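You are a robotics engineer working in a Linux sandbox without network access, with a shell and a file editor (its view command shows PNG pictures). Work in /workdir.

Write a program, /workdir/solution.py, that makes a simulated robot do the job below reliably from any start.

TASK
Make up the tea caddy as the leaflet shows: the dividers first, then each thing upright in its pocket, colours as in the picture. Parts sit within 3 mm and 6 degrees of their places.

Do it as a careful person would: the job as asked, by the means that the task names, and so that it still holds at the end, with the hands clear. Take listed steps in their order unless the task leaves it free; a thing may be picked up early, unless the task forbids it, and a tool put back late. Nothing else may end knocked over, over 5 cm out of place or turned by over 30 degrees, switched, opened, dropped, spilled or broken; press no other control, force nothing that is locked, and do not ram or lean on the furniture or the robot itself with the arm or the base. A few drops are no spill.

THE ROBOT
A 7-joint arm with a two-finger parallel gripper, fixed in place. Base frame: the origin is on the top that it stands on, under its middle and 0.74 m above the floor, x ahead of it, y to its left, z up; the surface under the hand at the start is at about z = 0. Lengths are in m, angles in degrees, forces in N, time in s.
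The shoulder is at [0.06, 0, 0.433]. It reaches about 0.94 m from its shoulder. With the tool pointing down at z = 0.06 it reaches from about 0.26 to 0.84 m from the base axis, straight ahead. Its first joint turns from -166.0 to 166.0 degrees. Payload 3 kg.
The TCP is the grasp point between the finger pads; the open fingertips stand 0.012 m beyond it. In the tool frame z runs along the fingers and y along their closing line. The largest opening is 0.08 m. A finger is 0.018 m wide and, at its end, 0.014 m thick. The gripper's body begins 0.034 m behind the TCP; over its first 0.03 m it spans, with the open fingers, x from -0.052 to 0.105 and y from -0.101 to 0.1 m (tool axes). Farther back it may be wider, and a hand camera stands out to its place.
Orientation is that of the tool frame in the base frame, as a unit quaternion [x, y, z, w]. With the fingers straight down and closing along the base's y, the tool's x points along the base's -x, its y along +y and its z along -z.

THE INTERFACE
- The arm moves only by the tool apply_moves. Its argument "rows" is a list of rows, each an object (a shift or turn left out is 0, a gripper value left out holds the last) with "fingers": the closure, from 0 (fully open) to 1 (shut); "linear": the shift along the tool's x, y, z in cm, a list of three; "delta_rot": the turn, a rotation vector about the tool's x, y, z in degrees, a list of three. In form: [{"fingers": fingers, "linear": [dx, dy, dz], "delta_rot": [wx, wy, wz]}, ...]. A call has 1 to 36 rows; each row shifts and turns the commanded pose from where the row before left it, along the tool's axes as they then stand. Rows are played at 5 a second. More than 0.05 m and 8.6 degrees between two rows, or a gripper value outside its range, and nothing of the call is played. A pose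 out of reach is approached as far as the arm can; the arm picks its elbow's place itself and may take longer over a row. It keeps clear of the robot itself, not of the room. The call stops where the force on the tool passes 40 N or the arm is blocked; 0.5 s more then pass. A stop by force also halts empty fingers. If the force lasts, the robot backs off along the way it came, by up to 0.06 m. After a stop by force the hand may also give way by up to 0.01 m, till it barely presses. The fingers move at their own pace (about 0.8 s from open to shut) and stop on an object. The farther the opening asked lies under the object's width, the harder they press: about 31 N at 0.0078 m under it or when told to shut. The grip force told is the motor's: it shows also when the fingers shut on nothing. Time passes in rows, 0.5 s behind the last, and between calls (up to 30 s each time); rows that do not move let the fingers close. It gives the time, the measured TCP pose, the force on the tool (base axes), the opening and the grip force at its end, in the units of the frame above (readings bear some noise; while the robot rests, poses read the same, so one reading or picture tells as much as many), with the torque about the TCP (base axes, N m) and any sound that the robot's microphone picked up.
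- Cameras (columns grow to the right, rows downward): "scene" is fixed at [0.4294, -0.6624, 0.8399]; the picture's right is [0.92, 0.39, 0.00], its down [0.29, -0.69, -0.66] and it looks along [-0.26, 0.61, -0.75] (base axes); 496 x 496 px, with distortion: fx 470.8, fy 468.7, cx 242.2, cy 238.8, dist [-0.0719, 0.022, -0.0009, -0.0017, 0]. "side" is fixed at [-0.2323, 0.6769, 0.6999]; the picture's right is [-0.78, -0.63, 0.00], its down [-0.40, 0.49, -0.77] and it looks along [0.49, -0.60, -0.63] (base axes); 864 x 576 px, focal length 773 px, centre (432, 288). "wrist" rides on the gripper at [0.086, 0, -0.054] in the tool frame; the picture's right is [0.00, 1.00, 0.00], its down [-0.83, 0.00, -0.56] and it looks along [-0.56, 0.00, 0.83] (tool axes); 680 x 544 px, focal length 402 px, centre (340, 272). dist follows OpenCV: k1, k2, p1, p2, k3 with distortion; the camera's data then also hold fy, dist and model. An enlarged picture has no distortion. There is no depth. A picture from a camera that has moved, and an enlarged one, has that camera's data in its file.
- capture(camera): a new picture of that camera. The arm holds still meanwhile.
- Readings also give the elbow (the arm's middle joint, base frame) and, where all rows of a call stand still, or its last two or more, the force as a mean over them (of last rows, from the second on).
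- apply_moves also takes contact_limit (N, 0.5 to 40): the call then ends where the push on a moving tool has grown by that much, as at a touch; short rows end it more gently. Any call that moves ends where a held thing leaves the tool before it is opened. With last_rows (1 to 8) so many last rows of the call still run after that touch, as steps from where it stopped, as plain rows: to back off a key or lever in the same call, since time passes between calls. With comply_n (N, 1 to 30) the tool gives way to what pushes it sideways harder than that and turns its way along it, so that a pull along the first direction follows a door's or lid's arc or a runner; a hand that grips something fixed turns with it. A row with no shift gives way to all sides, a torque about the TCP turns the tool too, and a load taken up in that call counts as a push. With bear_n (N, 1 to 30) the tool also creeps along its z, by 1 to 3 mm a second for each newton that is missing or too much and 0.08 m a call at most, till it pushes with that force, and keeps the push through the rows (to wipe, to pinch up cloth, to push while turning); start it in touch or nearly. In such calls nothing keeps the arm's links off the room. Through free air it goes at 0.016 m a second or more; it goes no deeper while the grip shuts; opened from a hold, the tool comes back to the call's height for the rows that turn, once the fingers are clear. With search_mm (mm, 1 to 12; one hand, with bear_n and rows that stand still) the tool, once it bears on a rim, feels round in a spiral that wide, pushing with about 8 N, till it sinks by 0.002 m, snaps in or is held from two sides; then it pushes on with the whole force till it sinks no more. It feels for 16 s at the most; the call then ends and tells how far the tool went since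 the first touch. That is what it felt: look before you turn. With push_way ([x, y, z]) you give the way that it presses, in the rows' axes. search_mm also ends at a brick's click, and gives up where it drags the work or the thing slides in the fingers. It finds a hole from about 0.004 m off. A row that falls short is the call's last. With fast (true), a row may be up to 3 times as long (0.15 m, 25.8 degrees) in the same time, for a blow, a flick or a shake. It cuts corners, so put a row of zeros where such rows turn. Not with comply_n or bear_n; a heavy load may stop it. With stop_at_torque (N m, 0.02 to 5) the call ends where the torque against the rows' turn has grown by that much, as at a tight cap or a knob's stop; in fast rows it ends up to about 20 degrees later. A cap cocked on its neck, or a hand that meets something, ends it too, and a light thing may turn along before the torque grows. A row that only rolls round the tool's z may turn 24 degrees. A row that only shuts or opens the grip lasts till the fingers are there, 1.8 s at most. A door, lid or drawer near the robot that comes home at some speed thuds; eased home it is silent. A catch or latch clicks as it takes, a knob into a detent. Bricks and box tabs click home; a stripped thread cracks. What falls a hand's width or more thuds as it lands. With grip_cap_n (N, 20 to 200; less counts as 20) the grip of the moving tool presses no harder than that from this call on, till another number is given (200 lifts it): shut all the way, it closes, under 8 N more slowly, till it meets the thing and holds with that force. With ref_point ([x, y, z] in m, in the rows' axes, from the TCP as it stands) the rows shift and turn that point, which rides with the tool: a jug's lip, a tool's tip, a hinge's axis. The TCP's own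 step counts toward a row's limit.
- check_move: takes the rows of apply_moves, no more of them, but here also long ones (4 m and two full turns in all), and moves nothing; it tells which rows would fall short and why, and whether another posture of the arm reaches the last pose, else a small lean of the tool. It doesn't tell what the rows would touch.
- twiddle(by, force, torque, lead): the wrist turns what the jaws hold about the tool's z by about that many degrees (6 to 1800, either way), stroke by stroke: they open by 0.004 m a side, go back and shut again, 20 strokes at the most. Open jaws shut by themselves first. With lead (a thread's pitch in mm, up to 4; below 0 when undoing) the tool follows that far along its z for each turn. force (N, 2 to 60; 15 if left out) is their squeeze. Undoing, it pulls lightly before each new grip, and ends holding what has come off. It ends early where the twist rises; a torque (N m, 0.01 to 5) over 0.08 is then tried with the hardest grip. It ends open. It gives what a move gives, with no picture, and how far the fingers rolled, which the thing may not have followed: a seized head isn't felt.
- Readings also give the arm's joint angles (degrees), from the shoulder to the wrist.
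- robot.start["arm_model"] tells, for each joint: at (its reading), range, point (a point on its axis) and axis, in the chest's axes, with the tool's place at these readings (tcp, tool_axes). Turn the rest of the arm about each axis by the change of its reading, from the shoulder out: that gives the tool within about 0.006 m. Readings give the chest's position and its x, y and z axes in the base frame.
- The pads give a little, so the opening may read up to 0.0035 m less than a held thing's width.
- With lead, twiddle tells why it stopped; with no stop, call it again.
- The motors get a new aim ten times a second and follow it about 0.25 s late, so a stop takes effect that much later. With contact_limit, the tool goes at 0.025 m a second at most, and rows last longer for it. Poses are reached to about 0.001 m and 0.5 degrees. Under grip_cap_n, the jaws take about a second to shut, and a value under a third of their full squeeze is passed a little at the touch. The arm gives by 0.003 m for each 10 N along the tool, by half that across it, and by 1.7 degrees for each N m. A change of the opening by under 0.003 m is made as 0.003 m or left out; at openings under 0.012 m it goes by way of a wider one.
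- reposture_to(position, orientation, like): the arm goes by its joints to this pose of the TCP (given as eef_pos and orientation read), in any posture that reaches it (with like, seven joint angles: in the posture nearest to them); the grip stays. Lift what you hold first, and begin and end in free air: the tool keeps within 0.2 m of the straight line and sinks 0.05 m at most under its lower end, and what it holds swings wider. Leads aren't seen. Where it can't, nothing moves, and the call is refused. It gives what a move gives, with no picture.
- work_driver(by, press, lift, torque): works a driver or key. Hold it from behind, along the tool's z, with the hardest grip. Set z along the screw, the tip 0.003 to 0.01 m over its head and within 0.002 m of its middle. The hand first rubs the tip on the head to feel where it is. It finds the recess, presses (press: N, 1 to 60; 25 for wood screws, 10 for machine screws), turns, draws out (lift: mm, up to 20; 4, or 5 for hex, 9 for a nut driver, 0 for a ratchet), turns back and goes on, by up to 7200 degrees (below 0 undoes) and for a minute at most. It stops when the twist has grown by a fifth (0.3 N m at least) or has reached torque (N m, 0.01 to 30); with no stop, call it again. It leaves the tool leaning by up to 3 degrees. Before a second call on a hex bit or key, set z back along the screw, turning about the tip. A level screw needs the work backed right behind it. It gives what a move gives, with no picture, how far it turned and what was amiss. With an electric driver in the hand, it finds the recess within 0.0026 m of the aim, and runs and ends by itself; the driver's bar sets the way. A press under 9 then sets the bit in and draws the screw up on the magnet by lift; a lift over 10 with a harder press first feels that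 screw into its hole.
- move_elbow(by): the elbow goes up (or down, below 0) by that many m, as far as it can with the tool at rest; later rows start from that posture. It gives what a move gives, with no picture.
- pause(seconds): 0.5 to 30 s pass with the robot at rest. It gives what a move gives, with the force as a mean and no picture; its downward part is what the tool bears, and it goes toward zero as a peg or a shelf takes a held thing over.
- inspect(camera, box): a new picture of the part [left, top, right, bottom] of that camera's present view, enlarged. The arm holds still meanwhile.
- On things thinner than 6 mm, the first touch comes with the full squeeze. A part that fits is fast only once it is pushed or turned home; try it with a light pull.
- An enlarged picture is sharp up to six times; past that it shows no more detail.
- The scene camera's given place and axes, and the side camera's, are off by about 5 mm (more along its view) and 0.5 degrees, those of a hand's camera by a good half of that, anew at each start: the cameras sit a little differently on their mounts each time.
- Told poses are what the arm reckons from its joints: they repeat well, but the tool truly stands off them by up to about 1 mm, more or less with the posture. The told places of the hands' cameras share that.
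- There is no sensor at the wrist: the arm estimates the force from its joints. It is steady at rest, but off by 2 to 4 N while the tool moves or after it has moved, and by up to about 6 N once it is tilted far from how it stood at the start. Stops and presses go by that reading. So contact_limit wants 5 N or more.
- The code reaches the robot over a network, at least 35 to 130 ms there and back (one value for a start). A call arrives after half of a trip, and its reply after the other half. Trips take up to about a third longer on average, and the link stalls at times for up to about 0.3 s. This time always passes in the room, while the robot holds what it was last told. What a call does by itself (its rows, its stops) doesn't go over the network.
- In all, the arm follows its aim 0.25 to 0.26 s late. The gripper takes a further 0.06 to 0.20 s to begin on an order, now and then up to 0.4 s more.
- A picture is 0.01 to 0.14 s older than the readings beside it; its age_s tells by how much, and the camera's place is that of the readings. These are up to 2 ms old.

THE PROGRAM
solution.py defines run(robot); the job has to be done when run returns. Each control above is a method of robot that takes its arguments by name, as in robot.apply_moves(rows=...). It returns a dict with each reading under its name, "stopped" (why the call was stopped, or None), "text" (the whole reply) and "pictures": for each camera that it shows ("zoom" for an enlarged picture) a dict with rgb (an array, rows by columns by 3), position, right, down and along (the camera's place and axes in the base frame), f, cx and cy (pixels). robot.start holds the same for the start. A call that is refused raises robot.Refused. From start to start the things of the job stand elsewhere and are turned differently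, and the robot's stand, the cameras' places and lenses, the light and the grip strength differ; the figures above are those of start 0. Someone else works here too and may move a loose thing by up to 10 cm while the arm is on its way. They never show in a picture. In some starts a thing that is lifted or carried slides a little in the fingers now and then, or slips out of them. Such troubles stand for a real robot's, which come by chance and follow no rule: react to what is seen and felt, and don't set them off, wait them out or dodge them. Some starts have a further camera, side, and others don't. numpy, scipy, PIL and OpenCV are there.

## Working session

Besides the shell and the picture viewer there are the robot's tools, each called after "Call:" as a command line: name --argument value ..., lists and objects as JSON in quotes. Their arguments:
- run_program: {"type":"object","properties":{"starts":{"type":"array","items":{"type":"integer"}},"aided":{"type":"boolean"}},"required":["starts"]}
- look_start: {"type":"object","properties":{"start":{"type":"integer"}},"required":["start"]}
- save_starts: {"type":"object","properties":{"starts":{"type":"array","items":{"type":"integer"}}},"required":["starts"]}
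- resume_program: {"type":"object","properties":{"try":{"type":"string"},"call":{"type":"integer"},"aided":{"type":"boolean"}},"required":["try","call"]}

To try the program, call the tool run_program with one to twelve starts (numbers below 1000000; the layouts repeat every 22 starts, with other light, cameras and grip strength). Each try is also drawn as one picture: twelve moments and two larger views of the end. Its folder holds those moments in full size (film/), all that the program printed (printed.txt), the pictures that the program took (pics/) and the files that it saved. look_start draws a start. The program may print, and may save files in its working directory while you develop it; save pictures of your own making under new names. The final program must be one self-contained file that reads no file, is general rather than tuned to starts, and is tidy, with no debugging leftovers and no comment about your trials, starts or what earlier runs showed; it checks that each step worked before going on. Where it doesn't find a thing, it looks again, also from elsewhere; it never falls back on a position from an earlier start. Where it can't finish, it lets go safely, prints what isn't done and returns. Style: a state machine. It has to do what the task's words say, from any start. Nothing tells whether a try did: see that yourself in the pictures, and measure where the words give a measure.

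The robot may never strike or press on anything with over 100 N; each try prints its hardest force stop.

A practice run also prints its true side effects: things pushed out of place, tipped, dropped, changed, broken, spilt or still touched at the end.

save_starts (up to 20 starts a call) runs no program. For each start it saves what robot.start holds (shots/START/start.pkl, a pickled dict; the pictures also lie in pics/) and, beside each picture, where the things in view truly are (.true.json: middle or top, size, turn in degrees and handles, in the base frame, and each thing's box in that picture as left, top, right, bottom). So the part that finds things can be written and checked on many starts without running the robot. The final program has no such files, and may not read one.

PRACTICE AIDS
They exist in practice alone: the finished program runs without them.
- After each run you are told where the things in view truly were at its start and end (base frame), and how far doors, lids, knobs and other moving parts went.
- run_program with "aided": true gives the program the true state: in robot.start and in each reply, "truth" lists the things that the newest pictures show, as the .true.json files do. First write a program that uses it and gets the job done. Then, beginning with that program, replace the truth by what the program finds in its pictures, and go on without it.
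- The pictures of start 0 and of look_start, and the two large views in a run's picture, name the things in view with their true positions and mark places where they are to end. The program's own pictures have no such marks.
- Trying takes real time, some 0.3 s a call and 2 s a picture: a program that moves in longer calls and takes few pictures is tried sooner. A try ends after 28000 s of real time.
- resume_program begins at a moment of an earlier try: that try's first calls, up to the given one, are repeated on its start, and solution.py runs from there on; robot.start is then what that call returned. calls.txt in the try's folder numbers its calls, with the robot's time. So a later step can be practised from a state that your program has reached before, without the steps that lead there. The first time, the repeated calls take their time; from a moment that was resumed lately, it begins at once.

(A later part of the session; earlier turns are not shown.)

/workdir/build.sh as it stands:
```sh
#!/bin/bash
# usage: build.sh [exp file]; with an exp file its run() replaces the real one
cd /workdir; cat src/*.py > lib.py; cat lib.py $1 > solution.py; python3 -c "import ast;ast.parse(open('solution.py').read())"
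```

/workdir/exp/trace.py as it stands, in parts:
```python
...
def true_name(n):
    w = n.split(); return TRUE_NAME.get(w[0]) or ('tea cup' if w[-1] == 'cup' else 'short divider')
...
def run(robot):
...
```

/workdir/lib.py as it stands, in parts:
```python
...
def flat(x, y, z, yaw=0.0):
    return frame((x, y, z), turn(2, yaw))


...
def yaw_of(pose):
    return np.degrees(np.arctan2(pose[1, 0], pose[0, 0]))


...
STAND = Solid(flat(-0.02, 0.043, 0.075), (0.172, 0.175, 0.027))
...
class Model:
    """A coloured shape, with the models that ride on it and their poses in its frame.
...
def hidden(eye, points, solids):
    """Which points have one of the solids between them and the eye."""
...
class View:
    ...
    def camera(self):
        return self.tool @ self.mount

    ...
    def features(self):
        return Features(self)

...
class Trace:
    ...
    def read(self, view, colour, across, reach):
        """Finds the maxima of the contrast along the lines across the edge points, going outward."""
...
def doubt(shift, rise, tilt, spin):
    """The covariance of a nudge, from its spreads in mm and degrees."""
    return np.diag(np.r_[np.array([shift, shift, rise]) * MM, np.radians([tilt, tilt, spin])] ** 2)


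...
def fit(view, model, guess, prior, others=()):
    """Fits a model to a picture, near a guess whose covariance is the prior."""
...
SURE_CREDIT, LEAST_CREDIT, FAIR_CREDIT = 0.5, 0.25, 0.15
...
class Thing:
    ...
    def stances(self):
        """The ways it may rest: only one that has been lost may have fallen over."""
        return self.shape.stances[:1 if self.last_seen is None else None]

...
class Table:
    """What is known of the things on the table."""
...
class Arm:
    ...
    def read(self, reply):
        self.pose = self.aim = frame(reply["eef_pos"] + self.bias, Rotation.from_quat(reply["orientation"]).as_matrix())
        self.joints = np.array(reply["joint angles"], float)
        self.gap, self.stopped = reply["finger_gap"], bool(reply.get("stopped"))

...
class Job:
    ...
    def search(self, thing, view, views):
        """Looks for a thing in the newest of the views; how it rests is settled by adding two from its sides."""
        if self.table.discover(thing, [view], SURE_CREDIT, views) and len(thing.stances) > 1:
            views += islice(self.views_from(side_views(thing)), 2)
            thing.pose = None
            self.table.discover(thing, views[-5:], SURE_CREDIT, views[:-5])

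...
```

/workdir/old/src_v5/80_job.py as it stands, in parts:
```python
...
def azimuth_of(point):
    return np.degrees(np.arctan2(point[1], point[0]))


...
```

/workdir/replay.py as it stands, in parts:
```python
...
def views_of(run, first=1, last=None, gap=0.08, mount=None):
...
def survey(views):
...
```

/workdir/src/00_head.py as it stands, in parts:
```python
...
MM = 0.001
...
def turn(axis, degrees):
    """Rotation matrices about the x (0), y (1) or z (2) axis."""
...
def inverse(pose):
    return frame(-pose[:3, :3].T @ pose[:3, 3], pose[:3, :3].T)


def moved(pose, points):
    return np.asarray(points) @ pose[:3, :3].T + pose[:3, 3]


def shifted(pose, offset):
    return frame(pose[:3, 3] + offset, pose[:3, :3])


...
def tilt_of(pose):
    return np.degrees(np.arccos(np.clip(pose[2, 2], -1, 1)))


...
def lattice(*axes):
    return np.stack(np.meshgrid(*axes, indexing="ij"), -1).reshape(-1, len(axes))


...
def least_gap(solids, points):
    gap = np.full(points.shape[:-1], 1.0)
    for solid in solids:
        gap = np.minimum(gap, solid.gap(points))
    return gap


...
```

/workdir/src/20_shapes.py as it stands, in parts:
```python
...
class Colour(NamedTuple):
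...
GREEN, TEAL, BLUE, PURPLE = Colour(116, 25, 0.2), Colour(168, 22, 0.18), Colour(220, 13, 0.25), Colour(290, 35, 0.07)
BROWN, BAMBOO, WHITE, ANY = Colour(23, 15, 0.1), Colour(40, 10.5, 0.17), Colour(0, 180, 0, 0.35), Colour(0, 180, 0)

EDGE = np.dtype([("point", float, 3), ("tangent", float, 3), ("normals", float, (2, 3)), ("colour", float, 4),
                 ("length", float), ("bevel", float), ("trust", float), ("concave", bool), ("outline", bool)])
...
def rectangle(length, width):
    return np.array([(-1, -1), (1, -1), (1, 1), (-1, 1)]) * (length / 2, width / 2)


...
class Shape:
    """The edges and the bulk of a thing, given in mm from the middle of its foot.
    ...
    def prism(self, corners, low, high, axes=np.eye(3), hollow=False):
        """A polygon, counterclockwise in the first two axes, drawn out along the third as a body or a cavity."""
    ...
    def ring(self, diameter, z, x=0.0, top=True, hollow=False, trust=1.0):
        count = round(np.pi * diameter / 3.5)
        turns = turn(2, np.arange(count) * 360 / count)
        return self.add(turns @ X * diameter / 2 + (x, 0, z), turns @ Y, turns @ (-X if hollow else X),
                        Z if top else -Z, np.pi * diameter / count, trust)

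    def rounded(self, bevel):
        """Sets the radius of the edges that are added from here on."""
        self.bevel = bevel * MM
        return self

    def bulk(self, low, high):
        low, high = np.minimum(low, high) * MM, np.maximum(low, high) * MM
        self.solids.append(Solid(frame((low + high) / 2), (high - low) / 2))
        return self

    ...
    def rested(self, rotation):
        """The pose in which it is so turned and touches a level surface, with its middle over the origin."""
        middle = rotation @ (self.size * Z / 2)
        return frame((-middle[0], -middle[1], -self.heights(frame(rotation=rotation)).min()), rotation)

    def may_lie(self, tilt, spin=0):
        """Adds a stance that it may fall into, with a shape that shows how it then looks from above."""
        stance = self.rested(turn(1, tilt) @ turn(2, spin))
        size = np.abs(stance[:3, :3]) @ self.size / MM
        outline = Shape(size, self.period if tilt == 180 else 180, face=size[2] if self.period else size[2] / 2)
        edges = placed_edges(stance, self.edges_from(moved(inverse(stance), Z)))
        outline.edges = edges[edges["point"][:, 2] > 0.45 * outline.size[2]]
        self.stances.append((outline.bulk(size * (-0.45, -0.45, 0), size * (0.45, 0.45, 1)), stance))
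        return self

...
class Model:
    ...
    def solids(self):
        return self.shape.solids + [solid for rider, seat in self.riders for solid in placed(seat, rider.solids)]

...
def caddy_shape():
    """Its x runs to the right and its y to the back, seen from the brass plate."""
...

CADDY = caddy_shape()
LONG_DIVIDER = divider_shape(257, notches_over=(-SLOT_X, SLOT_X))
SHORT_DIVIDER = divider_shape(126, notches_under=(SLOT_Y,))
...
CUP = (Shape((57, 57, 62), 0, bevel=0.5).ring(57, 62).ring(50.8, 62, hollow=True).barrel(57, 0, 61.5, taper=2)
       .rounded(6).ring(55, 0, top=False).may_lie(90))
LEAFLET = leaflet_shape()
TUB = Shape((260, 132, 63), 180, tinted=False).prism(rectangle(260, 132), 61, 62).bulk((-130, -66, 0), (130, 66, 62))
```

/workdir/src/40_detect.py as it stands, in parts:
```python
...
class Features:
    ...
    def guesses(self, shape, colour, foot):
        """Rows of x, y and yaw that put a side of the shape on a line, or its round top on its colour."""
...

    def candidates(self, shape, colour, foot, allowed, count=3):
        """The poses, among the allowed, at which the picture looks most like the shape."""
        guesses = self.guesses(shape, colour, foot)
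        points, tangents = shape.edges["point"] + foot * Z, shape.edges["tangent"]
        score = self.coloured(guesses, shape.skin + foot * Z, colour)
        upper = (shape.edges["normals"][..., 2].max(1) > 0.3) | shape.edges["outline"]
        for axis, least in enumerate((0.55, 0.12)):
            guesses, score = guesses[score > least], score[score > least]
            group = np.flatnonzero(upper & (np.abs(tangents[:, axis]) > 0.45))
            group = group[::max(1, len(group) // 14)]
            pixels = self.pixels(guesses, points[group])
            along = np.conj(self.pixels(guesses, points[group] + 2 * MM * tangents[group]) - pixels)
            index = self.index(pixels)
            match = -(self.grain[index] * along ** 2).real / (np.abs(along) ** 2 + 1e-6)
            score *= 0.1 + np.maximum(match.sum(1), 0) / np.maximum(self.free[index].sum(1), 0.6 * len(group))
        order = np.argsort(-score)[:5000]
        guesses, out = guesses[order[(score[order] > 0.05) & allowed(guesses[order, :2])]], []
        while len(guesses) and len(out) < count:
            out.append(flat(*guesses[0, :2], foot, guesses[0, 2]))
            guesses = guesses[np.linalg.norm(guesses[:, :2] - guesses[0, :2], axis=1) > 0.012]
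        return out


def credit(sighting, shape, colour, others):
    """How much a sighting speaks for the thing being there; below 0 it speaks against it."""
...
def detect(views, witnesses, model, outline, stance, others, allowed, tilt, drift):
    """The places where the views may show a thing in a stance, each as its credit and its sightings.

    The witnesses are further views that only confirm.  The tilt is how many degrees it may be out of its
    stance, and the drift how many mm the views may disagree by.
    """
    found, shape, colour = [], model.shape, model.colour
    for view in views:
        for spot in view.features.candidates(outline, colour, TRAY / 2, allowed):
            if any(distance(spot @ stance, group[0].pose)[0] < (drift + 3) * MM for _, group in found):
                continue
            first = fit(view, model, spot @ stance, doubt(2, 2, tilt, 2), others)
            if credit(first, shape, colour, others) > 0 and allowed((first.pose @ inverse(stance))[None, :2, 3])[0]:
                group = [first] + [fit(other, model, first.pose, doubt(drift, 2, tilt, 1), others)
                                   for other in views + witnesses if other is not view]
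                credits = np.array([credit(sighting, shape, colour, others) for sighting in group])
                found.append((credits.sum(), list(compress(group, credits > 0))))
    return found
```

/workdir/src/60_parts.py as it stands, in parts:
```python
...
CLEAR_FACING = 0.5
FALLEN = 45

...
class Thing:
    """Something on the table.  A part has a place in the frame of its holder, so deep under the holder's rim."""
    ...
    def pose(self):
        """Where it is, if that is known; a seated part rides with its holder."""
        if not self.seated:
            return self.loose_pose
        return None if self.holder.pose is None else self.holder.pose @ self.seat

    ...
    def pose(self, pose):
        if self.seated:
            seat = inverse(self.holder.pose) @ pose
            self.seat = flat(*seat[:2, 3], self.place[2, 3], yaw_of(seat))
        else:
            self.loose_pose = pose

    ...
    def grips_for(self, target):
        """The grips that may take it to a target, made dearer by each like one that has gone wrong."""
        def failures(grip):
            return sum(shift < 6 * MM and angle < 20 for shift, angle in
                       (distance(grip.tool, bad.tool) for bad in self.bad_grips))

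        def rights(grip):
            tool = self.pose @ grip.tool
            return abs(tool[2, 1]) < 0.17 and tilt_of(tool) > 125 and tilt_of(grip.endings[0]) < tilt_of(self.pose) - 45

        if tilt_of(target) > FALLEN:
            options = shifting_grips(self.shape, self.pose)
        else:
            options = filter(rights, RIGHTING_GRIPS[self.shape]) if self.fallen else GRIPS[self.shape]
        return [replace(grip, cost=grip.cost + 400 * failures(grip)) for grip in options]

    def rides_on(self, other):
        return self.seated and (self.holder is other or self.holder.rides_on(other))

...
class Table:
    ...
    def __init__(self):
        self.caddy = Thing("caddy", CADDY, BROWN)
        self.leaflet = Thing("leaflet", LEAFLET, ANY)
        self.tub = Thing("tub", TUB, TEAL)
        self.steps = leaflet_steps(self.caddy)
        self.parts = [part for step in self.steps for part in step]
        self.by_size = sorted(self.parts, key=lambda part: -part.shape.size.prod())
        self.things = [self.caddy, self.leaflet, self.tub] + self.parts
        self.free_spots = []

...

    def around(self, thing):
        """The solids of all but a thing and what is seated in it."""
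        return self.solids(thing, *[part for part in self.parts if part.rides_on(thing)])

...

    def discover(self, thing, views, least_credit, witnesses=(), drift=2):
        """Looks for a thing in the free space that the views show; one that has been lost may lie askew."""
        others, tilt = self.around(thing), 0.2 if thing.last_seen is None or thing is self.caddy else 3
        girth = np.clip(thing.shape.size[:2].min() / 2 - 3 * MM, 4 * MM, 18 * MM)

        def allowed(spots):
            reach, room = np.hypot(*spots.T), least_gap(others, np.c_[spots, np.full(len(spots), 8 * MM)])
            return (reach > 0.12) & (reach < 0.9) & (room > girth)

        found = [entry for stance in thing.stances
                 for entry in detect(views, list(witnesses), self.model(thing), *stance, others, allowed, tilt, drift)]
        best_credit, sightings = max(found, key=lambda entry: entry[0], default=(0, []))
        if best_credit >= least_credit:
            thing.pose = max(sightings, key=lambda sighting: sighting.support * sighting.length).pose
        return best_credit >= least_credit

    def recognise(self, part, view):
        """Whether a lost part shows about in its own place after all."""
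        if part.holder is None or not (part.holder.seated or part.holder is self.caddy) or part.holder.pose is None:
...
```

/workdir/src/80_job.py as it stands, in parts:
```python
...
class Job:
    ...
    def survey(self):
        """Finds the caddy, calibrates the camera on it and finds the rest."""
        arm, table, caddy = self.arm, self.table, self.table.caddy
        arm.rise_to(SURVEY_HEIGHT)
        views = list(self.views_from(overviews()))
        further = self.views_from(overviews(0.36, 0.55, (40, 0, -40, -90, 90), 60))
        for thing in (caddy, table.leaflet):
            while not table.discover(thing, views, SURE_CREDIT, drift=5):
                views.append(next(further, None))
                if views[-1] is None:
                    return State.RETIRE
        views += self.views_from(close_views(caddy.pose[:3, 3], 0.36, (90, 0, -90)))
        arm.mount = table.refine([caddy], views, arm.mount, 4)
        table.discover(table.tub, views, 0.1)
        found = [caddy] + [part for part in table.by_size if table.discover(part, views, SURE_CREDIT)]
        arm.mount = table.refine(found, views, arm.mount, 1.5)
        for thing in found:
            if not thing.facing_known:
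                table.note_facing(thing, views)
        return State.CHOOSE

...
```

```bash
cd /workdir && python3 - <<'EOF'
import re
def sub(path, old, new):
    s=open(path).read(); assert s.count(old)==1, (path, old, s.count(old)); open(path,'w').write(s.replace(old,new))
S='src/20_shapes.py'
sub(S,"Colour(0, 180, 0, 0.35), Colour(0, 180, 0)\n","Colour(0, 180, 0, 0.35), Colour(0, 180, 0)\nCLOTH = Colour(150, 30, 0.2)\n")
sub(S,'''    def may_lie(self, tilt, spin=0):
        """Adds a stance that it may fall into, with a shape that shows how it then looks from above."""
        stance = self.rested(turn(1, tilt) @ turn(2, spin))
''','''    def may_lie(self, tilt, spin=0, sink=0.0):
        """Adds a stance that it may fall into, with a shape that shows how it then looks from above.

        On a rounded edge it rests lower than a box would, by the sink.
        """
        stance = shifted(self.rested(turn(1, tilt) @ turn(2, spin)), -sink * MM * Z)
''')
sub(S,".rounded(6).ring(55, 0, top=False).may_lie(90))",".rounded(6).ring(55, 0, top=False).may_lie(90).may_lie(40, sink=3.5))")
sub(S,'''CADDY = caddy_shape()
''','''def tub_shape():
    """The tub of cloths beside the trays; its colour shows only well inside the rim."""
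    shape = Shape((260, 134, 63), 180, tinted=False).prism(rectangle(260, 134), 62, 63)
    shape.skin = lattice([-80, -30, 30, 80], [-25, 25], [40]) * MM
    return shape.bulk((-132, -69, 0), (132, 69, 64))


CADDY = caddy_shape()
''')
s=open(S).read(); s=re.sub(r"TUB = Shape\(.*\n","TUB = tub_shape()\n",s); open(S,'w').write(s)
P='src/60_parts.py'
sub(P,'Thing("tub", TUB, TEAL)','Thing("tub", TUB, CLOTH)')
sub(P,'''    def discover(self, thing, views, least_credit, witnesses=(), drift=2):
        """Looks for a thing in the free space that the views show; one that has been lost may lie askew."""
        others, tilt = self.around(thing), 0.2 if thing.last_seen is None or thing is self.caddy else 3
        girth = np.clip(thing.shape.size[:2].min() / 2 - 3 * MM, 4 * MM, 18 * MM)

        def allowed(spots):
            reach, room = np.hypot(*spots.T), least_gap(others, np.c_[spots, np.full(len(spots), 8 * MM)])
            return (reach > 0.12) & (reach < 0.9) & (room > girth)
''','''    def lookalikes(self, thing):
        """The smaller loose parts of a thing's colour, for which a piece of it may have been taken."""
        return [part for part in self.parts if part.colour == thing.colour and not part.seated
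                and part.pose is not None and part.shape.size.prod() < thing.shape.size.prod()]

    def discover(self, thing, views, least_credit, witnesses=(), drift=2):
        """Looks for a thing in the free space that the views show; one that has been lost may lie askew."""
        lookalikes, size = self.lookalikes(thing), thing.shape.size
        others, tilt = self.around(thing, *lookalikes), 0.2 if thing.last_seen is None or thing is self.caddy else 3
        girth = np.clip(size[:2].min() / 2 - 3 * MM, 4 * MM, 18 * MM)

        def allowed(view, spots):
            reach, feet = np.hypot(*spots.T), np.c_[spots, np.full(len(spots), 8 * MM)]
            shown = ~hidden(view.camera[:3, 3], feet + (size[2] - 4 * MM) * Z, others + [STAND])
            return shown & (reach > 0.12) & (reach < 0.9) & (least_gap(others, feet) > girth)
''')
sub(P,'''sighting.support * sighting.length).pose
        return best''','''sighting.support * sighting.length).pose
            for part in lookalikes:
                if least_gap(thing.solids, moved(part.pose, part.shape.size * Z / 2)) < 2 * MM:
                    part.pose, part.facing = None, 0.0
        return best''')
sub(P,'''    def around(self, thing):
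        """The solids of all but a thing and what is seated in it."""
        return self.solids(thing, *[part for part in self.parts if part.rides_on(thing)])''','''    def around(self, thing, *left_out):
        """The solids of all but a thing and what is seated in it."""
        return self.solids(thing, *left_out, *[part for part in self.parts if part.rides_on(thing)])''')
sub(P,'''        """The grips that may take it to a target, made dearer by each like one that has gone wrong."""
''','''        """The grips that may take it to a target; those like one that went wrong, or closing aslant, are dearer."""
''')
sub(P,'''        return [replace(grip, cost=grip.cost + 400 * failures(grip)) for grip in options]''','''        return [replace(grip, cost=grip.cost + 400 * failures(grip) + 3000 * max(slant(grip) - 0.05, 0))
                for grip in options]''')
sub(P,'''        def rights(grip):
            tool = self.pose @ grip.tool
            return abs(tool[2, 1]) < 0.17 and tilt_of(tool) > 125 and tilt_of(grip.endings[0]) < tilt_of(self.pose) - 45
''','''        def slant(grip):
            return abs(self.pose[2] @ grip.tool[:, 1])

        def rights(grip):
            return (slant(grip) < 0.17 and tilt_of(self.pose @ grip.tool) > 125
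                    and tilt_of(grip.endings[0]) < tilt_of(self.pose) - 45)
''')
D='src/40_detect.py'
sub(D,"def candidates(self, shape, colour, foot, allowed, count=3):","def candidates(self, shape, colour, foot, allowed, count=4):")
sub(D,"(score[order] > 0.05) & allowed(guesses[order, :2])]], []","(score[order] > 0.05) & allowed(self.view, guesses[order, :2])]], []")
sub(D,'''            if credit(first, shape, colour, others) > 0 and allowed((first.pose @ inverse(stance))[None, :2, 3])[0]:
''','''            if credit(first, shape, colour, others) > 0 and allowed(view, (first.pose @ inverse(stance))[None, :2, 3]):
''')
EOF
grep -n -B1 -A10 "^def least_gap\|^def moved\|^def shifted" src/00_head.py; ./build.sh exp/trace.py; ls *.py; sed -n 1,60p twb.py
```

```text
54-
55:def moved(pose, points):
56-    return np.asarray(points) @ pose[:3, :3].T + pose[:3, 3]
57-
58-
59:def shifted(pose, offset):
60-    return frame(pose[:3, 3] + offset, pose[:3, :3])
61-
62-
63-def yaw_of(pose):
64-    return np.degrees(np.arctan2(pose[1, 0], pose[0, 0]))
65-
66-
67-def azimuth_of(point):
68-    return np.degrees(np.arctan2(point[1], point[0]))
69-
--
118-
119:def least_gap(solids, points):
120-    gap = np.full(points.shape[:-1], 1.0)
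121-    for solid in solids:
122-        gap = np.minimum(gap, solid.gap(points))
123-    return gap
124-
125-
126-def box_points(low, high, step):
127-    """Points all over the faces of a box."""
128-    axes = [np.linspace(a, b, max(2, int(np.ceil((b - a) / step)) + 1)) for a, b in zip(low, high)]
129-    points = lattice(*axes)
ba.py
body.py
crop.py
dev.py
devr.py
devv.py
dims.py
dims2.py
explib.py
fin.py
kin.py
lib.py
mont.py
offs.py
replay.py
solution.py
sub.py
summ.py
summ2.py
tasm.py
tdet.py
tfall.py
tfit.py
tplan.py
tpod.py
tshow.py
twb.py
twb2.py
from devr import *
import sys, lib
from multiprocessing import Pool
exec(open('exp/trace.py').read().split('class Spy')[0].split('LOG = []')[1])
def one(a):
    run,wb=a; L=run_log(run); mount=L[8]['mount']; views=[]; casts=[]
    for k in range(1,8):
        v=view_of(L[k],mount); casts.append(v.cast())
        if wb: v.image*=USUAL_CAST/np.mean(casts,0)
        views.append(v)
    T=Table(); truth={}
    for k in list(L)[:12]:
        for t in L[k]['truth'] or []: truth[t['name'],tuple(np.round(t['centre'][:2],2))]=t
    best=[]; real=lib.detect
    def spy(*a):
        r=real(*a); best[:]=r; return r
    lib.detect=spy; out={}
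    for th in [T.caddy,T.leaflet,T.tub]+T.by_size:
        T.discover(th,views[:4] if th in (T.caddy,T.leaflet) else views,0.1 if th is T.tub else SURE_CREDIT,drift=5 if th in (T.caddy,T.leaflet) else 2)
        if th in (T.leaflet,T.tub): continue
        c=[t['centre'][:2] for t in truth.values() if t['name']==true_name(th.name)]
        good=[cr for cr,s in best if s and c and np.linalg.norm(np.array(c)-s[0].pose[:2,3],axis=1).min()<0.01]
        bad=[cr for cr,s in best if s and not(c and np.linalg.norm(np.array(c)-s[0].pose[:2,3],axis=1).min()<0.01)]
        out[th.name]=(max(good,default=-1),max(bad,default=-1))
    lib.detect=real
    return out
if __name__=='__main__':
    runs=sorted(glob.glob('runs/027*')+glob.glob('runs/032*'))
    with Pool(2) as P: R={wb:P.map(one,[(r,wb) for r in runs]) for wb in (1,)}
    for n in R[1][0]:
        s=n.ljust(14)
        for wb in (1,):
            g=np.array([r[n] for r in R[wb]]); s+=' | found %2d med %.2f p20 %.2f false max %.2f'%((g[:,0]>=.5).sum(),np.median(g[:,0]),np.percentile(g[:,0],20),g[:,1].max())
        print(s)
```

```bash
cd /workdir && sed -i 's/moved(part.pose, part.shape.size \* Z \/ 2)) < 2 \* MM:/moved(part.pose, part.shape.size * Z \/ 2)) < 4 * MM:/' src/60_parts.py && ./build.sh exp/trace.py && cat > tsur.py <<'EOF'
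# offline survey on the saved pictures of runs; reports missing and false things
from replay import *
import pickle, sys, io, contextlib, time, re
from multiprocessing import Pool
exec(open('exp/trace.py').read().split('class Spy')[0].split('LOG = []')[1])
def layouts():
    out={}
    for f in sorted(glob.glob('runs/0[23]*/log.pkl')):
        n=int(re.search(r'start(\d+)',f)[1])%22
        if n in out: continue
        try: L=pickle.load(open(f,'rb'))
        except Exception: continue
        if len(L)<7 or not isinstance(L[0],dict) or not L[0].get('truth') or L[0]['pic']!=1: continue
        out[n]={(t['name'],tuple(t['centre'][:2])) for e in L[:7] for t in e['truth']}
    return out
def one(run):
    n=int(re.search(r'start(\d+)',run)[1])%22; t0=time.process_time()
    with contextlib.redirect_stdout(io.StringIO()): t,m=survey(views_of(run,1,8))
    notes=[]
    for th in t.things:
        if th.pose is None: notes.append(th.name+' none'); continue
        if th in (t.leaflet,t.tub): continue
        c=[p for name,p in LAY.get(n,()) if name==true_name(th.name)]
        if not c or np.linalg.norm(np.array(c)-th.pose[:2,3],axis=1).min()>0.01: notes.append('%s FALSE %s'%(th.name,th.pose[:2,3]*1000))
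    return '%s L%d %.0fs tub %s: %s'%(run[5:],n,time.process_time()-t0,None if t.tub.pose is None else (t.tub.pose[:3,3]*1000).round(),', '.join(notes))
LAY=layouts()
def main(pats):
    runs=sorted(r for p in pats for r in glob.glob(p))
    with Pool(2) as P:
        for s in P.imap(one,runs): print(s,flush=True)
EOF
OMP_NUM_THREADS=1 OPENBLAS_NUM_THREADS=1 python3 - <<'EOF'
import tsur
print(len(tsur.LAY))
tsur.main(['runs/035_*','runs/036_*','runs/037_*'])
EOF
```

```text
22
035_start111 L1 28s tub None: tub none
035_start113 L3 29s tub None: tub none
035_start126 L16 29s tub None: tub none, right divider none, gold pod none
035_start131 L21 29s tub None: tub none, teal pod none
035_start200 L2 29s tub None: tub none
035_start201 L3 27s tub None: tub none, gold pod none
035_start202 L4 28s tub None: tub none, teal pod none
035_start203 L5 27s tub None: tub none
035_start204 L6 29s tub None: tub none, gold pod none, teal pod none
035_start205 L7 29s tub None: tub none, right cup none
035_start206 L8 27s tub None: tub none
035_start207 L9 30s tub None: tub none, right cup none
036_start300 L14 27s tub None: tub none
036_start301 L15 28s tub None: tub none, teal pod none
036_start302 L16 28s tub None: tub none, right cup none
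036_start303 L17 29s tub None: tub none, right divider none
036_start304 L18 28s tub None: tub none, right divider none, sugar pot none
036_start305 L19 30s tub None: tub none, right cup none
036_start306 L20 31s tub None: tub none
036_start307 L21 31s tub None: tub none
036_start308 L0 28s tub None: tub none, right divider none, sugar pot none
036_start309 L1 30s tub None: tub none
036_start310 L2 28s tub None: tub none, right divider none
036_start311 L3 33s tub None: leaflet none, tub none
037_start304 L18 27s tub None: tub none, right divider none, pod block none, sugar pot none
037_start307 L21 29s tub None: tub none
037_start308 L0 28s tub None: tub none, right divider none
```

```bash
cd /workdir && grep -n "TUB\|CLOTH" src/*.py; python3 - <<'EOF'
from replay import *
V=views_of('runs/035_start111',1,8)
for v in V[:2]:
    s=fit(v,Model(TUB,CLOTH),flat(0.295,-0.49,0,0),doubt(3,4,.2,1))
    print(s.support,credit(s,TUB,CLOTH,[]),[x[:3,3] for x in v.features.candidates(TUB,CLOTH,0.002,lambda v,s:np.ones(len(s),bool))])
    print(TUB.skin, TUB.stances[0][0] is TUB, len(TUB.edges))
EOF
```

```text
src/20_shapes.py:17:CLOTH = Colour(150, 30, 0.2)
src/20_shapes.py:295:TUB = tub_shape()
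src/60_parts.py:136:        self.tub = Thing("tub", TUB, CLOTH)
0.0 -0.0 [array([ 0.3 , -0.49,  0.  ]), array([ 0.3 , -0.46,  0.  ]), array([ 0.27, -0.49,  0.  ]), array([ 0.3, -0.5,  0. ])]
[[-0.08 -0.03  0.04]
 [-0.08  0.03  0.04]
 [-0.03 -0.03  0.04]
 [-0.03  0.03  0.04]
 [ 0.03 -0.03  0.04]
 [ 0.03  0.03  0.04]
 [ 0.08 -0.03  0.04]
 [ 0.08  0.03  0.04]] True 408
0.0 -0.0 [array([ 0.29, -0.49,  0.  ]), array([ 0.29, -0.47,  0.  ]), array([ 0.32, -0.49,  0.  ]), array([ 0.31, -0.49,  0.  ])]
[[-0.08 -0.03  0.04]
 [-0.08  0.03  0.04]
 [-0.03 -0.03  0.04]
 [-0.03  0.03  0.04]
 [ 0.03 -0.03  0.04]
 [ 0.03  0.03  0.04]
 [ 0.08 -0.03  0.04]
 [ 0.08  0.03  0.04]] True 408
```

```bash
cd /workdir && sed -i 's/    return shape.bulk((-132, -69, 0), (132, 69, 64))/    return shape.bulk((-132, -69, 0), (132, 69, 63))/' src/20_shapes.py && ./build.sh exp/trace.py && OMP_NUM_THREADS=1 OPENBLAS_NUM_THREADS=1 python3 - <<'EOF'
from replay import *
from lib import *
for run in sorted(glob.glob('runs/03[567]_*')):
    V=views_of(run,1,5); t=Table()
    import lib
    real=lib.detect; best=[]
    def spy(*a):
        r=real(*a); best[:]=r; return r
    lib.detect=spy
    t.discover(t.tub,V,0.1)
    lib.detect=real
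    print(run[5:],None if t.tub.pose is None else ((t.tub.pose[:3,3]*1000).round(),round(yaw_of(t.tub.pose),1)),np.sort([b[0] for b in best])[::-1][:3])
EOF
cut -c1-40 runs/036_start311/calls.txt | head -32 | tr '\n' ';'
```

```text
035_start111 (array([ 297., -487.,   -3.]), np.float64(-0.2)) [0.73 0.72 0.57]
035_start113 (array([ 298., -543.,   -4.]), np.float64(0.0)) [0.76 0.73 0.51]
035_start126 (array([ 301., -589.,   -7.]), np.float64(-0.4)) [0.8  0.77 0.49]
035_start131 (array([ -73., -484.,    1.]), np.float64(-45.2)) [0.62 0.34 0.09]
035_start200 (array([ 297., -392.,    2.]), np.float64(-0.0)) [0.8  0.45 0.26]
035_start201 (array([ 302., -537.,   -4.]), np.float64(0.2)) [0.62 0.62 0.2 ]
035_start202 (array([ 299., -493.,   -5.]), np.float64(-0.1)) [0.79 0.78 0.59]
035_start203 (array([ 296., -438.,   -7.]), np.float64(-0.1)) [0.77 0.76 0.08]
035_start204 (array([ 291., -791.,    2.]), np.float64(179.7)) [0.34 0.25 0.22]
035_start205 (array([ 291., -386.,   -4.]), np.float64(-0.4)) [0.87 0.7  0.67]
035_start206 (array([ 300., -392.,   -6.]), np.float64(-0.3)) [0.78 0.74 0.73]
035_start207 (array([ 297., -593.,   -6.]), np.float64(-179.5)) [0.88 0.84 0.17]
036_start300 (array([ -69., -489.,   -2.]), np.float64(-45.1)) [0.62 0.33 0.06]
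036_start301 (array([ 293., -539.,   -3.]), np.float64(-179.8)) [ 0.9   0.89 -0.03]
036_start302 (array([ 298., -593.,   -7.]), np.float64(-0.1)) [0.85 0.8  0.32]
036_start303 (array([ 301., -589.,   -7.]), np.float64(0.1)) [0.77 0.58 0.11]
036_start304 (array([ 292., -491.,   -6.]), np.float64(0.1)) [0.66 0.33 0.09]
036_start305 (array([ 299., -388.,   -2.]), np.float64(180.0)) [1.03 0.79 0.7 ]
036_start306 (array([ 296., -387.,  -10.]), np.float64(179.8)) [0.76 0.76 0.75]
036_start307 (array([ -56., -485.,   -2.]), np.float64(-45.0)) [0.34 0.32 0.32]
036_start308 (array([ 296., -491.,   -7.]), np.float64(-0.0)) [0.58 0.41 0.38]
036_start309 (array([ 296., -497.,   -3.]), np.float64(-0.0)) [0.84 0.8  0.6 ]
036_start310 (array([ 302., -387.,   -5.]), np.float64(-0.2)) [0.86 0.86 0.86]
036_start311 (array([ 294., -539.,   -1.]), np.float64(0.0)) [ 0.87  0.23 -0.06]
037_start304 (array([ 292., -491.,   -7.]), np.float64(0.0)) [0.66 0.31 0.08]
037_start307 (array([ -56., -485.,   -2.]), np.float64(-45.0)) [0.33 0.32 0.31]
037_start308 (array([ 297., -490.,   -7.]), np.float64(0.0)) [0.78 0.7  0.45]
1 2.0 s apply_moves;2 4.6 s reposture_to;3 5.6 s apply_moves;4 5.6 s capture;5 7.9 s reposture_to;6 8.8 s apply_moves;7 8.9 s capture;8 11.8 s reposture_to;9 12.8 s apply_moves;10 12.8 s capture;11 14.2 s reposture_to;12 15.2 s apply_moves;13 15.3 s capture;14 20.1 s reposture_to;15 21.1 s apply_moves;16 21.2 s capture;17 24.1 s reposture_to;18 25.1 s apply_moves;19 25.2 s capture;20 28.5 s reposture_to;21 29.5 s apply_moves;22 29.6 s capture;23 31.6 s reposture_to;24 32.6 s apply_moves;25 32.7 s capture;26 35.0 s reposture_to;27 35.9 s apply_moves;28 36.0 s capture;29 60.1 s apply_moves;30 64.1 s reposture_to;31 68.0 s reposture_to;32 69.2 s reposture_to;
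```

```bash
cd /workdir && python3 - <<'EOF'
def sub(path, old, new):
    s=open(path).read(); assert s.count(old)==1, (path, old, s.count(old)); open(path,'w').write(s.replace(old,new))
sub('src/20_shapes.py','Shape((260, 134, 63), 180, tinted=False).prism(rectangle(260, 134), 62, 63)','Shape((258, 132, 63), 180, tinted=False).prism(rectangle(258, 132), 62, 63)')
sub('src/80_job.py','''        table.discover(table.tub, views, 0.1)
''','''        if table.discover(table.tub, views, FAIR_CREDIT):
            table.tub.pose[2, 3] = 0
''')
EOF
./build.sh exp/trace.py; cat > /tmp/d4.py <<'EOF'
from replay import *
import pickle, lib, time
L=pickle.load(open('runs/037_start308/log.pkl','rb')); m=L[-1]['mount']
for run,n0,tp in (('runs/037_start308',160,(263,-285,42)),('runs/036_start308',None,(239,-189,42))):
    files=sorted(glob.glob(run+'/pics/*_wrist.png'))
    if n0 is None: n0=len(files)-29
    V=views_of(run,n0,n0+13,gap=0.07,mount=m)
    t=Table(); 
    for th in t.things:
        if th.name in ('caddy','leaflet'): th.pose=L[-1]['poses'][th.name]
    cup=t.parts[-1]; cup.last_seen=np.array([0.27,-0.2,0])
    real=lib.detect; best=[]
    def spy(*a):
        r=real(*a); best.extend((tilt_of(a[4]),c,s) for c,s in r); return r
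    lib.detect=spy
    for i,v in enumerate(V):
        del best[:]; cup.pose=None; t0=time.process_time()
        ok=t.discover(cup,[v],SURE_CREDIT,V[:i])
        top=[(round(k),round(c,2),(moved(s[0].pose,CUP.size*Z/2)*1000-tp).round().tolist(),round(tilt_of(s[0].pose)),round(azimuth_of(s[0].pose[:3,2]))) for k,c,s in sorted(best,key=lambda b:-b[1])[:3] if s]
        print(run[5:8],i,ok,'%.1fs'%(time.process_time()-t0),top)
    lib.detect=real
EOF
python3 - < /tmp/d4.py
```

```text
037 0 False 1.6s [(40, np.float64(0.31), [1.0, 1.0, -1.0], 40, -113)]
037 1 True 1.5s [(40, np.float64(0.66), [1.0, 1.0, -1.0], 40, -113)]
037 2 True 1.7s [(40, np.float64(1.02), [0.0, 1.0, -0.0], 40, -113)]
037 3 False 1.5s [(90, np.float64(0.08), [-82.0, 754.0, -11.0], 90, 89)]
037 4 False 1.6s [(90, np.float64(-0.12), [128.0, 745.0, -13.0], 96, 0)]
037 5 False 2.1s [(90, np.float64(-0.5), [-84.0, -170.0, -12.0], 90, 89)]
037 6 True 2.2s [(40, np.float64(1.1), [-3.0, 0.0, -1.0], 38, -102), (90, np.float64(-0.16), [145.0, -241.0, -12.0], 89, -93), (90, np.float64(-0.4), [-188.0, -304.0, -13.0], 92, 90)]
037 7 False 1.9s [(40, np.float64(-0.96), [13.0, -31.0, -1.0], 38, 142)]
037 8 True 2.4s [(40, np.float64(1.75), [-0.0, 1.0, 3.0], 41, -112), (40, np.float64(-0.75), [-4.0, -36.0, 1.0], 35, 103)]
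037 9 True 2.8s [(40, np.float64(2.41), [0.0, -0.0, -1.0], 40, -113), (90, np.float64(-0.06), [-73.0, 432.0, -15.0], 94, 91), (90, np.float64(-0.45), [-2.0, -4.0, -11.0], 94, -117)]
037 10 False 1.8s []
037 11 False 1.8s [(90, np.float64(-0.54), [-77.0, 536.0, -10.0], 88, -180)]
037 12 False 1.5s []
036 0 False 1.5s [(40, np.float64(0.04), [-4.0, -2.0, -1.0], 39, 29)]
036 1 True 1.7s [(40, np.float64(0.75), [0.0, 1.0, 0.0], 46, -140), (90, np.float64(0.13), [-1.0, -12.0, -11.0], 89, -131)]
036 2 True 1.9s [(40, np.float64(0.95), [-1.0, 1.0, -2.0], 44, -139)]
036 3 False 1.5s [(90, np.float64(0.1), [-54.0, 455.0, -12.0], 87, 177), (90, np.float64(0.07), [-58.0, 658.0, -11.0], 90, 89)]
036 4 False 1.8s [(90, np.float64(-0.13), [152.0, 650.0, -14.0], 96, 1)]
036 5 True 2.3s [(40, np.float64(1.3), [0.0, 0.0, 0.0], 45, -140), (90, np.float64(-0.27), [154.0, 32.0, -10.0], 91, -1), (90, np.float64(-0.54), [-60.0, -266.0, -12.0], 91, 89)]
036 6 False 1.7s [(90, np.float64(-0.96), [72.0, -180.0, -15.0], 98, 178)]
036 7 True 2.2s [(40, np.float64(0.76), [-2.0, -1.0, -3.0], 36, -141), (0, np.float64(-0.43), [-10.0, -15.0, -9.0], 3, 120)]
036 8 False 1.6s []
036 9 True 3.5s [(40, np.float64(1.78), [-1.0, 0.0, -2.0], 45, -140), (90, np.float64(-0.15), [-49.0, 336.0, -15.0], 91, 89), (40, np.float64(-0.55), [134.0, 341.0, -4.0], 53, 90)]
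036 10 False 2.0s [(90, np.float64(-1.31), [143.0, 60.0, -8.0], 83, 4)]
036 11 False 1.8s [(90, np.float64(-0.54), [-55.0, 440.0, -11.0], 90, -179)]
036 12 False 1.6s []
```

```bash
cd /workdir && sed -i 's/may_lie(40, sink=3.5)/may_lie(42, sink=3.5)/' src/20_shapes.py && sed -i 's/^FALLEN = 45/FALLEN = 55/' src/60_parts.py && ./build.sh exp/trace.py && python3 - <<'EOF'
from replay import *
V=views_of('runs/036_start307',1,16)
t,m=survey(V)
L,a,b=t.parts[:3]
L.pose=None; a.pose=flat(0.55232,0.00153,0.0028,45.3); b.pose=flat(0.573,0.1643,0.0033,-134.7)
for i in range(7,15):
    ok=t.discover(L,[V[i]],SURE_CREDIT,V[7:i]); print(i,ok,[None if p.pose is None else p.pose[:3,3]*1000 for p in (L,a,b)])
    if ok: break
EOF
```

```text
caddy True (array([311.41, -80.54,  -3.94]), np.float64(45.63018260486536))
leaflet True (array([ 418.3 , -215.22,   -0.74]), np.float64(-133.6998458093096))
mount [ 2.63  1.61 -1.07  0.41  0.11  0.1 ]
mount [ 2.4   1.55 -0.7   0.39  0.08  0.13]
   caddy [309.86 -84.32  -1.31] 45.7 facing 15.8
   leaflet [ 418.3  -215.22   -0.74] -133.7 
   tub [ -61.05 -487.16   -1.62] -44.7 
   long divider [598.34  47.84   2.7 ] 45.3 
   left divider [573.05 164.41   3.08] -134.7 facing 1.0
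   right divider [608.26 129.38   3.48] -134.6 facing 1.4
   pod block [514.13 218.62   2.95] 45.4 
   purple pod [  -1.76 -289.62    2.12] -0.0 
   gold pod [  38.88 -380.77    1.95] 0.0 
   teal pod [ -46.86 -222.96    1.55] -0.0 
   red carton [ 132.04 -394.7     2.15] -135.0 
   yellow carton [ 222.13 -303.76    2.47] -134.7 
   blue carton [ 177.07 -349.32    2.54] -134.9 
   green carton [  86.91 -440.1     1.57] 44.8 
   sugar pot [421.09 124.65   2.89] -134.6 
   lid [492.5   54.73   3.84] -134.8 
   left cup [ 159.3  -235.03    2.73] 0.0 
   right cup [  88.17 -329.5     2.67] 0.0 
7 False [None, array([552.32,   1.53,   2.8 ]), array([573. , 164.3,   3.3])]
8 False [None, array([552.32,   1.53,   2.8 ]), array([573. , 164.3,   3.3])]
9 False [None, array([552.32,   1.53,   2.8 ]), array([573. , 164.3,   3.3])]
10 False [None, array([552.32,   1.53,   2.8 ]), array([573. , 164.3,   3.3])]
11 False [None, array([552.32,   1.53,   2.8 ]), array([573. , 164.3,   3.3])]
12 False [None, array([552.32,   1.53,   2.8 ]), array([573. , 164.3,   3.3])]
13 False [None, array([552.32,   1.53,   2.8 ]), array([573. , 164.3,   3.3])]
14 True [array([599.82,  45.64,   0.54]), None, array([573. , 164.3,   3.3])]
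```

Call:
run_program --starts '[308,304,302,307]' --aided true

```text
start 308: the program ran to its end; ended at 668 s after 492 calls; force stops 0; side effects: none; picture: runs/038_start308/film.png
truly, at the start (base frame, m): tea caddy middle [0.282, 0.048, 0.016], turned -87.0 degrees; long divider middle [0.39, 0.355, 0.015], turned -90.0 degrees; sugar pot lid middle [0.31, 0.285, 0.018], turned -90.0 degrees; short divider middle [0.34, 0.42, 0.015], turned -90.0 degrees; short divider middle [0.29, 0.42, 0.015], turned -90.0 degrees; purple coffee pod middle [0.375, -0.364, 0.02], turned 89.0 degrees; gold coffee pod middle [0.102, -0.414, 0.016], turned -68.0 degrees; teal coffee pod middle [0.134, -0.297, 0.016], turned -96.0 degrees; sugar pot middle [0.21, 0.285, 0.024], turned -90.0 degrees; pod block middle [0.21, 0.417, 0.021], turned -90.0 degrees; tea cup middle [0.269, -0.15, 0.035], turned -18.0 degrees; tea cup middle [0.273, -0.26, 0.035], turned -90.0 degrees; mint tea carton middle [0.276, -0.336, 0.036], turned 84.0 degrees; breakfast tea carton middle [0.188, -0.327, 0.036], turned -164.0 degrees; camomile tea carton middle [0.37, -0.159, 0.036], turned -90.0 degrees; jasmine tea carton middle [0.37, -0.223, 0.036], turned -90.0 degrees
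truly, at the end (base frame, m): tea caddy middle [0.282, 0.048, 0.016], turned -87.0 degrees; long divider middle [0.29, 0.048, 0.021], turned -87.0 degrees; sugar pot lid middle [0.256, 0.046, 0.057], turned 92.0 degrees; short divider middle [0.279, 0.106, 0.021], turned 3.0 degrees; short divider middle [0.285, -0.01, 0.021], turned 3.0 degrees; purple coffee pod middle [0.317, 0.051, 0.044], turned 76.0 degrees; gold coffee pod middle [0.316, 0.085, 0.044], turned -19.0 degrees; teal coffee pod middle [0.32, 0.015, 0.044], turned -4.0 degrees; sugar pot middle [0.256, 0.046, 0.03], turned -87.0 degrees; pod block middle [0.317, 0.05, 0.027], turned -87.0 degrees; tea cup middle [0.25, 0.138, 0.041], turned -15.0 degrees; tea cup middle [0.26, -0.045, 0.041], turned 136.0 degrees; mint tea carton middle [0.322, -0.026, 0.042], turned 93.0 degrees; breakfast tea carton middle [0.311, 0.159, 0.042], turned -87.0 degrees; camomile tea carton middle [0.313, 0.127, 0.042], turned -87.0 degrees; jasmine tea carton middle [0.323, -0.059, 0.042], turned -87.0 degrees
                                                                                                                                                                                                                                                                                                                                                                                                                                                                             
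                                                                                                                                                                                                                                                                                                                                                                                                                                                                                                                                                                                                                                                                                                                                                                                                                                                                                                                                                                                                                                                                                                                                                                                                                                                                                                                                                                                                                                                                                                                                                                                                                                                                                                                                                                                                                                                                                                                                                                                                                                                                               

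END calls 492 pics 169 t=668 cpu=111

start 304: the program ran to its end; ended at 648 s after 496 calls; force stops 0; side effects: none; picture: runs/038_start304/film.png
truly, at the start (base frame, m): tea caddy middle [0.295, 0.05, 0.016], turned -91.0 degrees; long divider middle [0.39, 0.355, 0.015], turned -90.0 degrees; sugar pot lid middle [0.31, 0.285, 0.018], turned -90.0 degrees; short divider middle [0.34, 0.42, 0.015], turned -90.0 degrees; short divider middle [0.29, 0.42, 0.015], turned -90.0 degrees; purple coffee pod middle [0.207, -0.315, 0.02], turned -103.0 degrees; gold coffee pod middle [0.245, -0.373, 0.02], turned 122.0 degrees; teal coffee pod middle [0.177, -0.376, 0.02], turned -2.0 degrees; sugar pot middle [0.21, 0.285, 0.024], turned -90.0 degrees; pod block middle [0.21, 0.417, 0.021], turned -90.0 degrees; tea cup middle [0.239, -0.166, 0.035], turned -11.0 degrees; tea cup middle [0.296, -0.264, 0.035], turned -70.0 degrees; mint tea carton middle [0.343, -0.355, 0.036], turned 39.0 degrees; breakfast tea carton middle [0.37, -0.287, 0.036], turned -90.0 degrees; camomile tea carton middle [0.37, -0.159, 0.036], turned -90.0 degrees; jasmine tea carton middle [0.37, -0.223, 0.036], turned -90.0 degrees
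truly, at the end (base frame, m): tea caddy middle [0.295, 0.05, 0.016], turned -91.0 degrees; long divider middle [0.303, 0.05, 0.021], turned -91.0 degrees; sugar pot lid middle [0.269, 0.05, 0.057], turned -91.0 degrees; short divider middle [0.296, 0.108, 0.021], turned -1.0 degrees; short divider middle [0.295, -0.007, 0.021], turned -1.0 degrees; purple coffee pod middle [0.33, 0.05, 0.044], turned 15.0 degrees; gold coffee pod middle [0.331, 0.085, 0.044], turned -29.0 degrees; teal coffee pod middle [0.329, 0.014, 0.044], turned 162.0 degrees; sugar pot middle [0.269, 0.051, 0.03], turned 90.0 degrees; pod block middle [0.33, 0.05, 0.027], turned -91.0 degrees; tea cup middle [0.269, 0.144, 0.041], turned 18.0 degrees; tea cup middle [0.266, -0.042, 0.041], turned -146.0 degrees; mint tea carton middle [0.328, -0.026, 0.042], turned -91.0 degrees; breakfast tea carton middle [0.331, 0.159, 0.042], turned 89.0 degrees; camomile tea carton middle [0.331, 0.125, 0.042], turned -91.0 degrees; jasmine tea carton middle [0.328, -0.059, 0.042], turned -91.0 degrees
                                                                                                                                                                                                                                                                                                                                                                                                                                                                             
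                                                                                                                                                                                                                                                                                                                                                                                                                                                                                                                                                                                                                                                                                                                                                                                                                                                                                                                                                                                                                                                                                                                                                                                                                                                                                                                                                                                                                                                                                                                                                                                                                                                                                                                                                                                                                                                                                                                                                                                                                                                                               

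END calls 496 pics 172 t=648 cpu=105

start 302: the program ran to its end; ended at 630 s after 469 calls; force stops 0; side effects: none; picture: runs/038_start302/film.png
truly, at the start (base frame, m): tea caddy middle [0.281, -0.055, 0.016], turned -83.0 degrees; long divider middle [0.39, 0.255, 0.015], turned -90.0 degrees; sugar pot lid middle [0.31, 0.185, 0.018], turned -90.0 degrees; short divider middle [0.34, 0.32, 0.015], turned -90.0 degrees; short divider middle [0.29, 0.32, 0.015], turned -90.0 degrees; purple coffee pod middle [0.19, -0.355, 0.02], turned -90.0 degrees; gold coffee pod middle [0.112, -0.355, 0.016], turned 178.0 degrees; teal coffee pod middle [0.334, -0.456, 0.02], turned 117.0 degrees; sugar pot middle [0.21, 0.185, 0.024], turned -90.0 degrees; pod block middle [0.21, 0.317, 0.021], turned -90.0 degrees; tea cup middle [0.273, -0.27, 0.035], turned -90.0 degrees; tea cup middle [0.262, -0.36, 0.035], turned -27.0 degrees; mint tea carton middle [0.265, -0.452, 0.036], turned 178.0 degrees; breakfast tea carton middle [0.37, -0.387, 0.036], turned -90.0 degrees; camomile tea carton middle [0.37, -0.259, 0.036], turned -90.0 degrees; jasmine tea carton middle [0.37, -0.323, 0.036], turned -90.0 degrees
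truly, at the end (base frame, m): tea caddy middle [0.281, -0.055, 0.016], turned -83.0 degrees; long divider middle [0.288, -0.054, 0.021], turned -83.0 degrees; sugar pot lid middle [0.256, -0.058, 0.057], turned -83.0 degrees; short divider middle [0.273, 0.002, 0.021], turned 7.0 degrees; short divider middle [0.289, -0.113, 0.021], turned 7.0 degrees; purple coffee pod middle [0.316, -0.05, 0.044], turned -35.0 degrees; gold coffee pod middle [0.312, -0.015, 0.044], turned -70.0 degrees; teal coffee pod middle [0.321, -0.085, 0.044], turned -152.0 degrees; sugar pot middle [0.255, -0.059, 0.03], turned -83.0 degrees; pod block middle [0.316, -0.05, 0.027], turned -83.0 degrees; tea cup middle [0.241, 0.033, 0.041], turned 172.0 degrees; tea cup middle [0.266, -0.15, 0.041], turned 71.0 degrees; mint tea carton middle [0.326, -0.127, 0.042], turned -83.0 degrees; breakfast tea carton middle [0.302, 0.058, 0.042], turned -83.0 degrees; camomile tea carton middle [0.305, 0.027, 0.042], turned -83.0 degrees; jasmine tea carton middle [0.33, -0.159, 0.042], turned -82.0 degrees
                                                                                                                                                                                                                                                                                                                                                                                                                                                                             
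                                                                                                                                                                                                                                                                                                                                                                                                                                                                                                                                                                                                                                                                                                                                                                                                                                                                                                                                                                                                                                                                                                                                                                                                                                                                                                                                                                                                                                                                                                                                                                                                                                                                                                                                                                                                                                                                                                                                                                                                                                                                               

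END calls 469 pics 166 t=630 cpu=107

start 307: the program ran to its end; ended at 639 s after 453 calls; force stops 0; side effects: none; picture: runs/038_start307/film.png
truly, at the start (base frame, m): tea caddy middle [0.308, -0.085, 0.016], turned 45.0 degrees; long divider middle [0.598, 0.046, 0.015], turned -135.0 degrees; sugar pot lid middle [0.491, 0.053, 0.018], turned -135.0 degrees; short divider middle [0.608, 0.127, 0.015], turned -135.0 degrees; short divider middle [0.573, 0.163, 0.015], turned -135.0 degrees; purple coffee pod middle [-0.004, -0.288, 0.02], turned -55.0 degrees; gold coffee pod middle [0.036, -0.38, 0.02], turned 52.0 degrees; teal coffee pod middle [-0.051, -0.22, 0.016], turned 164.0 degrees; sugar pot middle [0.421, 0.124, 0.024], turned -135.0 degrees; pod block middle [0.514, 0.217, 0.021], turned -135.0 degrees; tea cup middle [0.157, -0.235, 0.035], turned 118.0 degrees; tea cup middle [0.086, -0.329, 0.035], turned -29.0 degrees; mint tea carton middle [0.084, -0.439, 0.036], turned -135.0 degrees; breakfast tea carton middle [0.129, -0.394, 0.036], turned -135.0 degrees; camomile tea carton middle [0.22, -0.303, 0.036], turned -135.0 degrees; jasmine tea carton middle [0.175, -0.349, 0.036], turned -135.0 degrees
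truly, at the end (base frame, m): tea caddy middle [0.308, -0.085, 0.016], turned 45.0 degrees; long divider middle [0.303, -0.08, 0.021], turned -135.0 degrees; sugar pot lid middle [0.329, -0.104, 0.057], turned -135.0 degrees; short divider middle [0.349, -0.043, 0.021], turned 135.0 degrees; short divider middle [0.268, -0.126, 0.021], turned 135.0 degrees; purple coffee pod middle [0.284, -0.062, 0.044], turned 49.0 degrees; gold coffee pod middle [0.259, -0.085, 0.044], turned 7.0 degrees; teal coffee pod middle [0.31, -0.035, 0.044], turned -76.0 degrees; sugar pot middle [0.329, -0.104, 0.03], turned -135.0 degrees; pod block middle [0.284, -0.061, 0.027], turned -135.0 degrees; tea cup middle [0.262, -0.169, 0.041], turned 149.0 degrees; tea cup middle [0.393, -0.037, 0.041], turned 47.0 degrees; mint tea carton middle [0.339, -0.005, 0.042], turned 45.0 degrees; breakfast tea carton middle [0.207, -0.138, 0.042], turned -135.0 degrees; camomile tea carton middle [0.229, -0.115, 0.042], turned -135.0 degrees; jasmine tea carton middle [0.361, 0.017, 0.042], turned 45.0 degrees
                                                                                                                                                                                                                                                                                                                                                                                                                                                                              
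                                                                                                                                                                                                                                                                                                                                                                                                                                                                                                                                                                                                                                                                                                                                                                                                                                                                                                                                                                                                                                                                                                                                                                                                                                                                                                                                                                                                                                                                                                                                                                                                                                                                                                                                                                                                                                                                                                                                                                                                                                                                               

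END calls 453 pics 162 t=639 cpu=95
```

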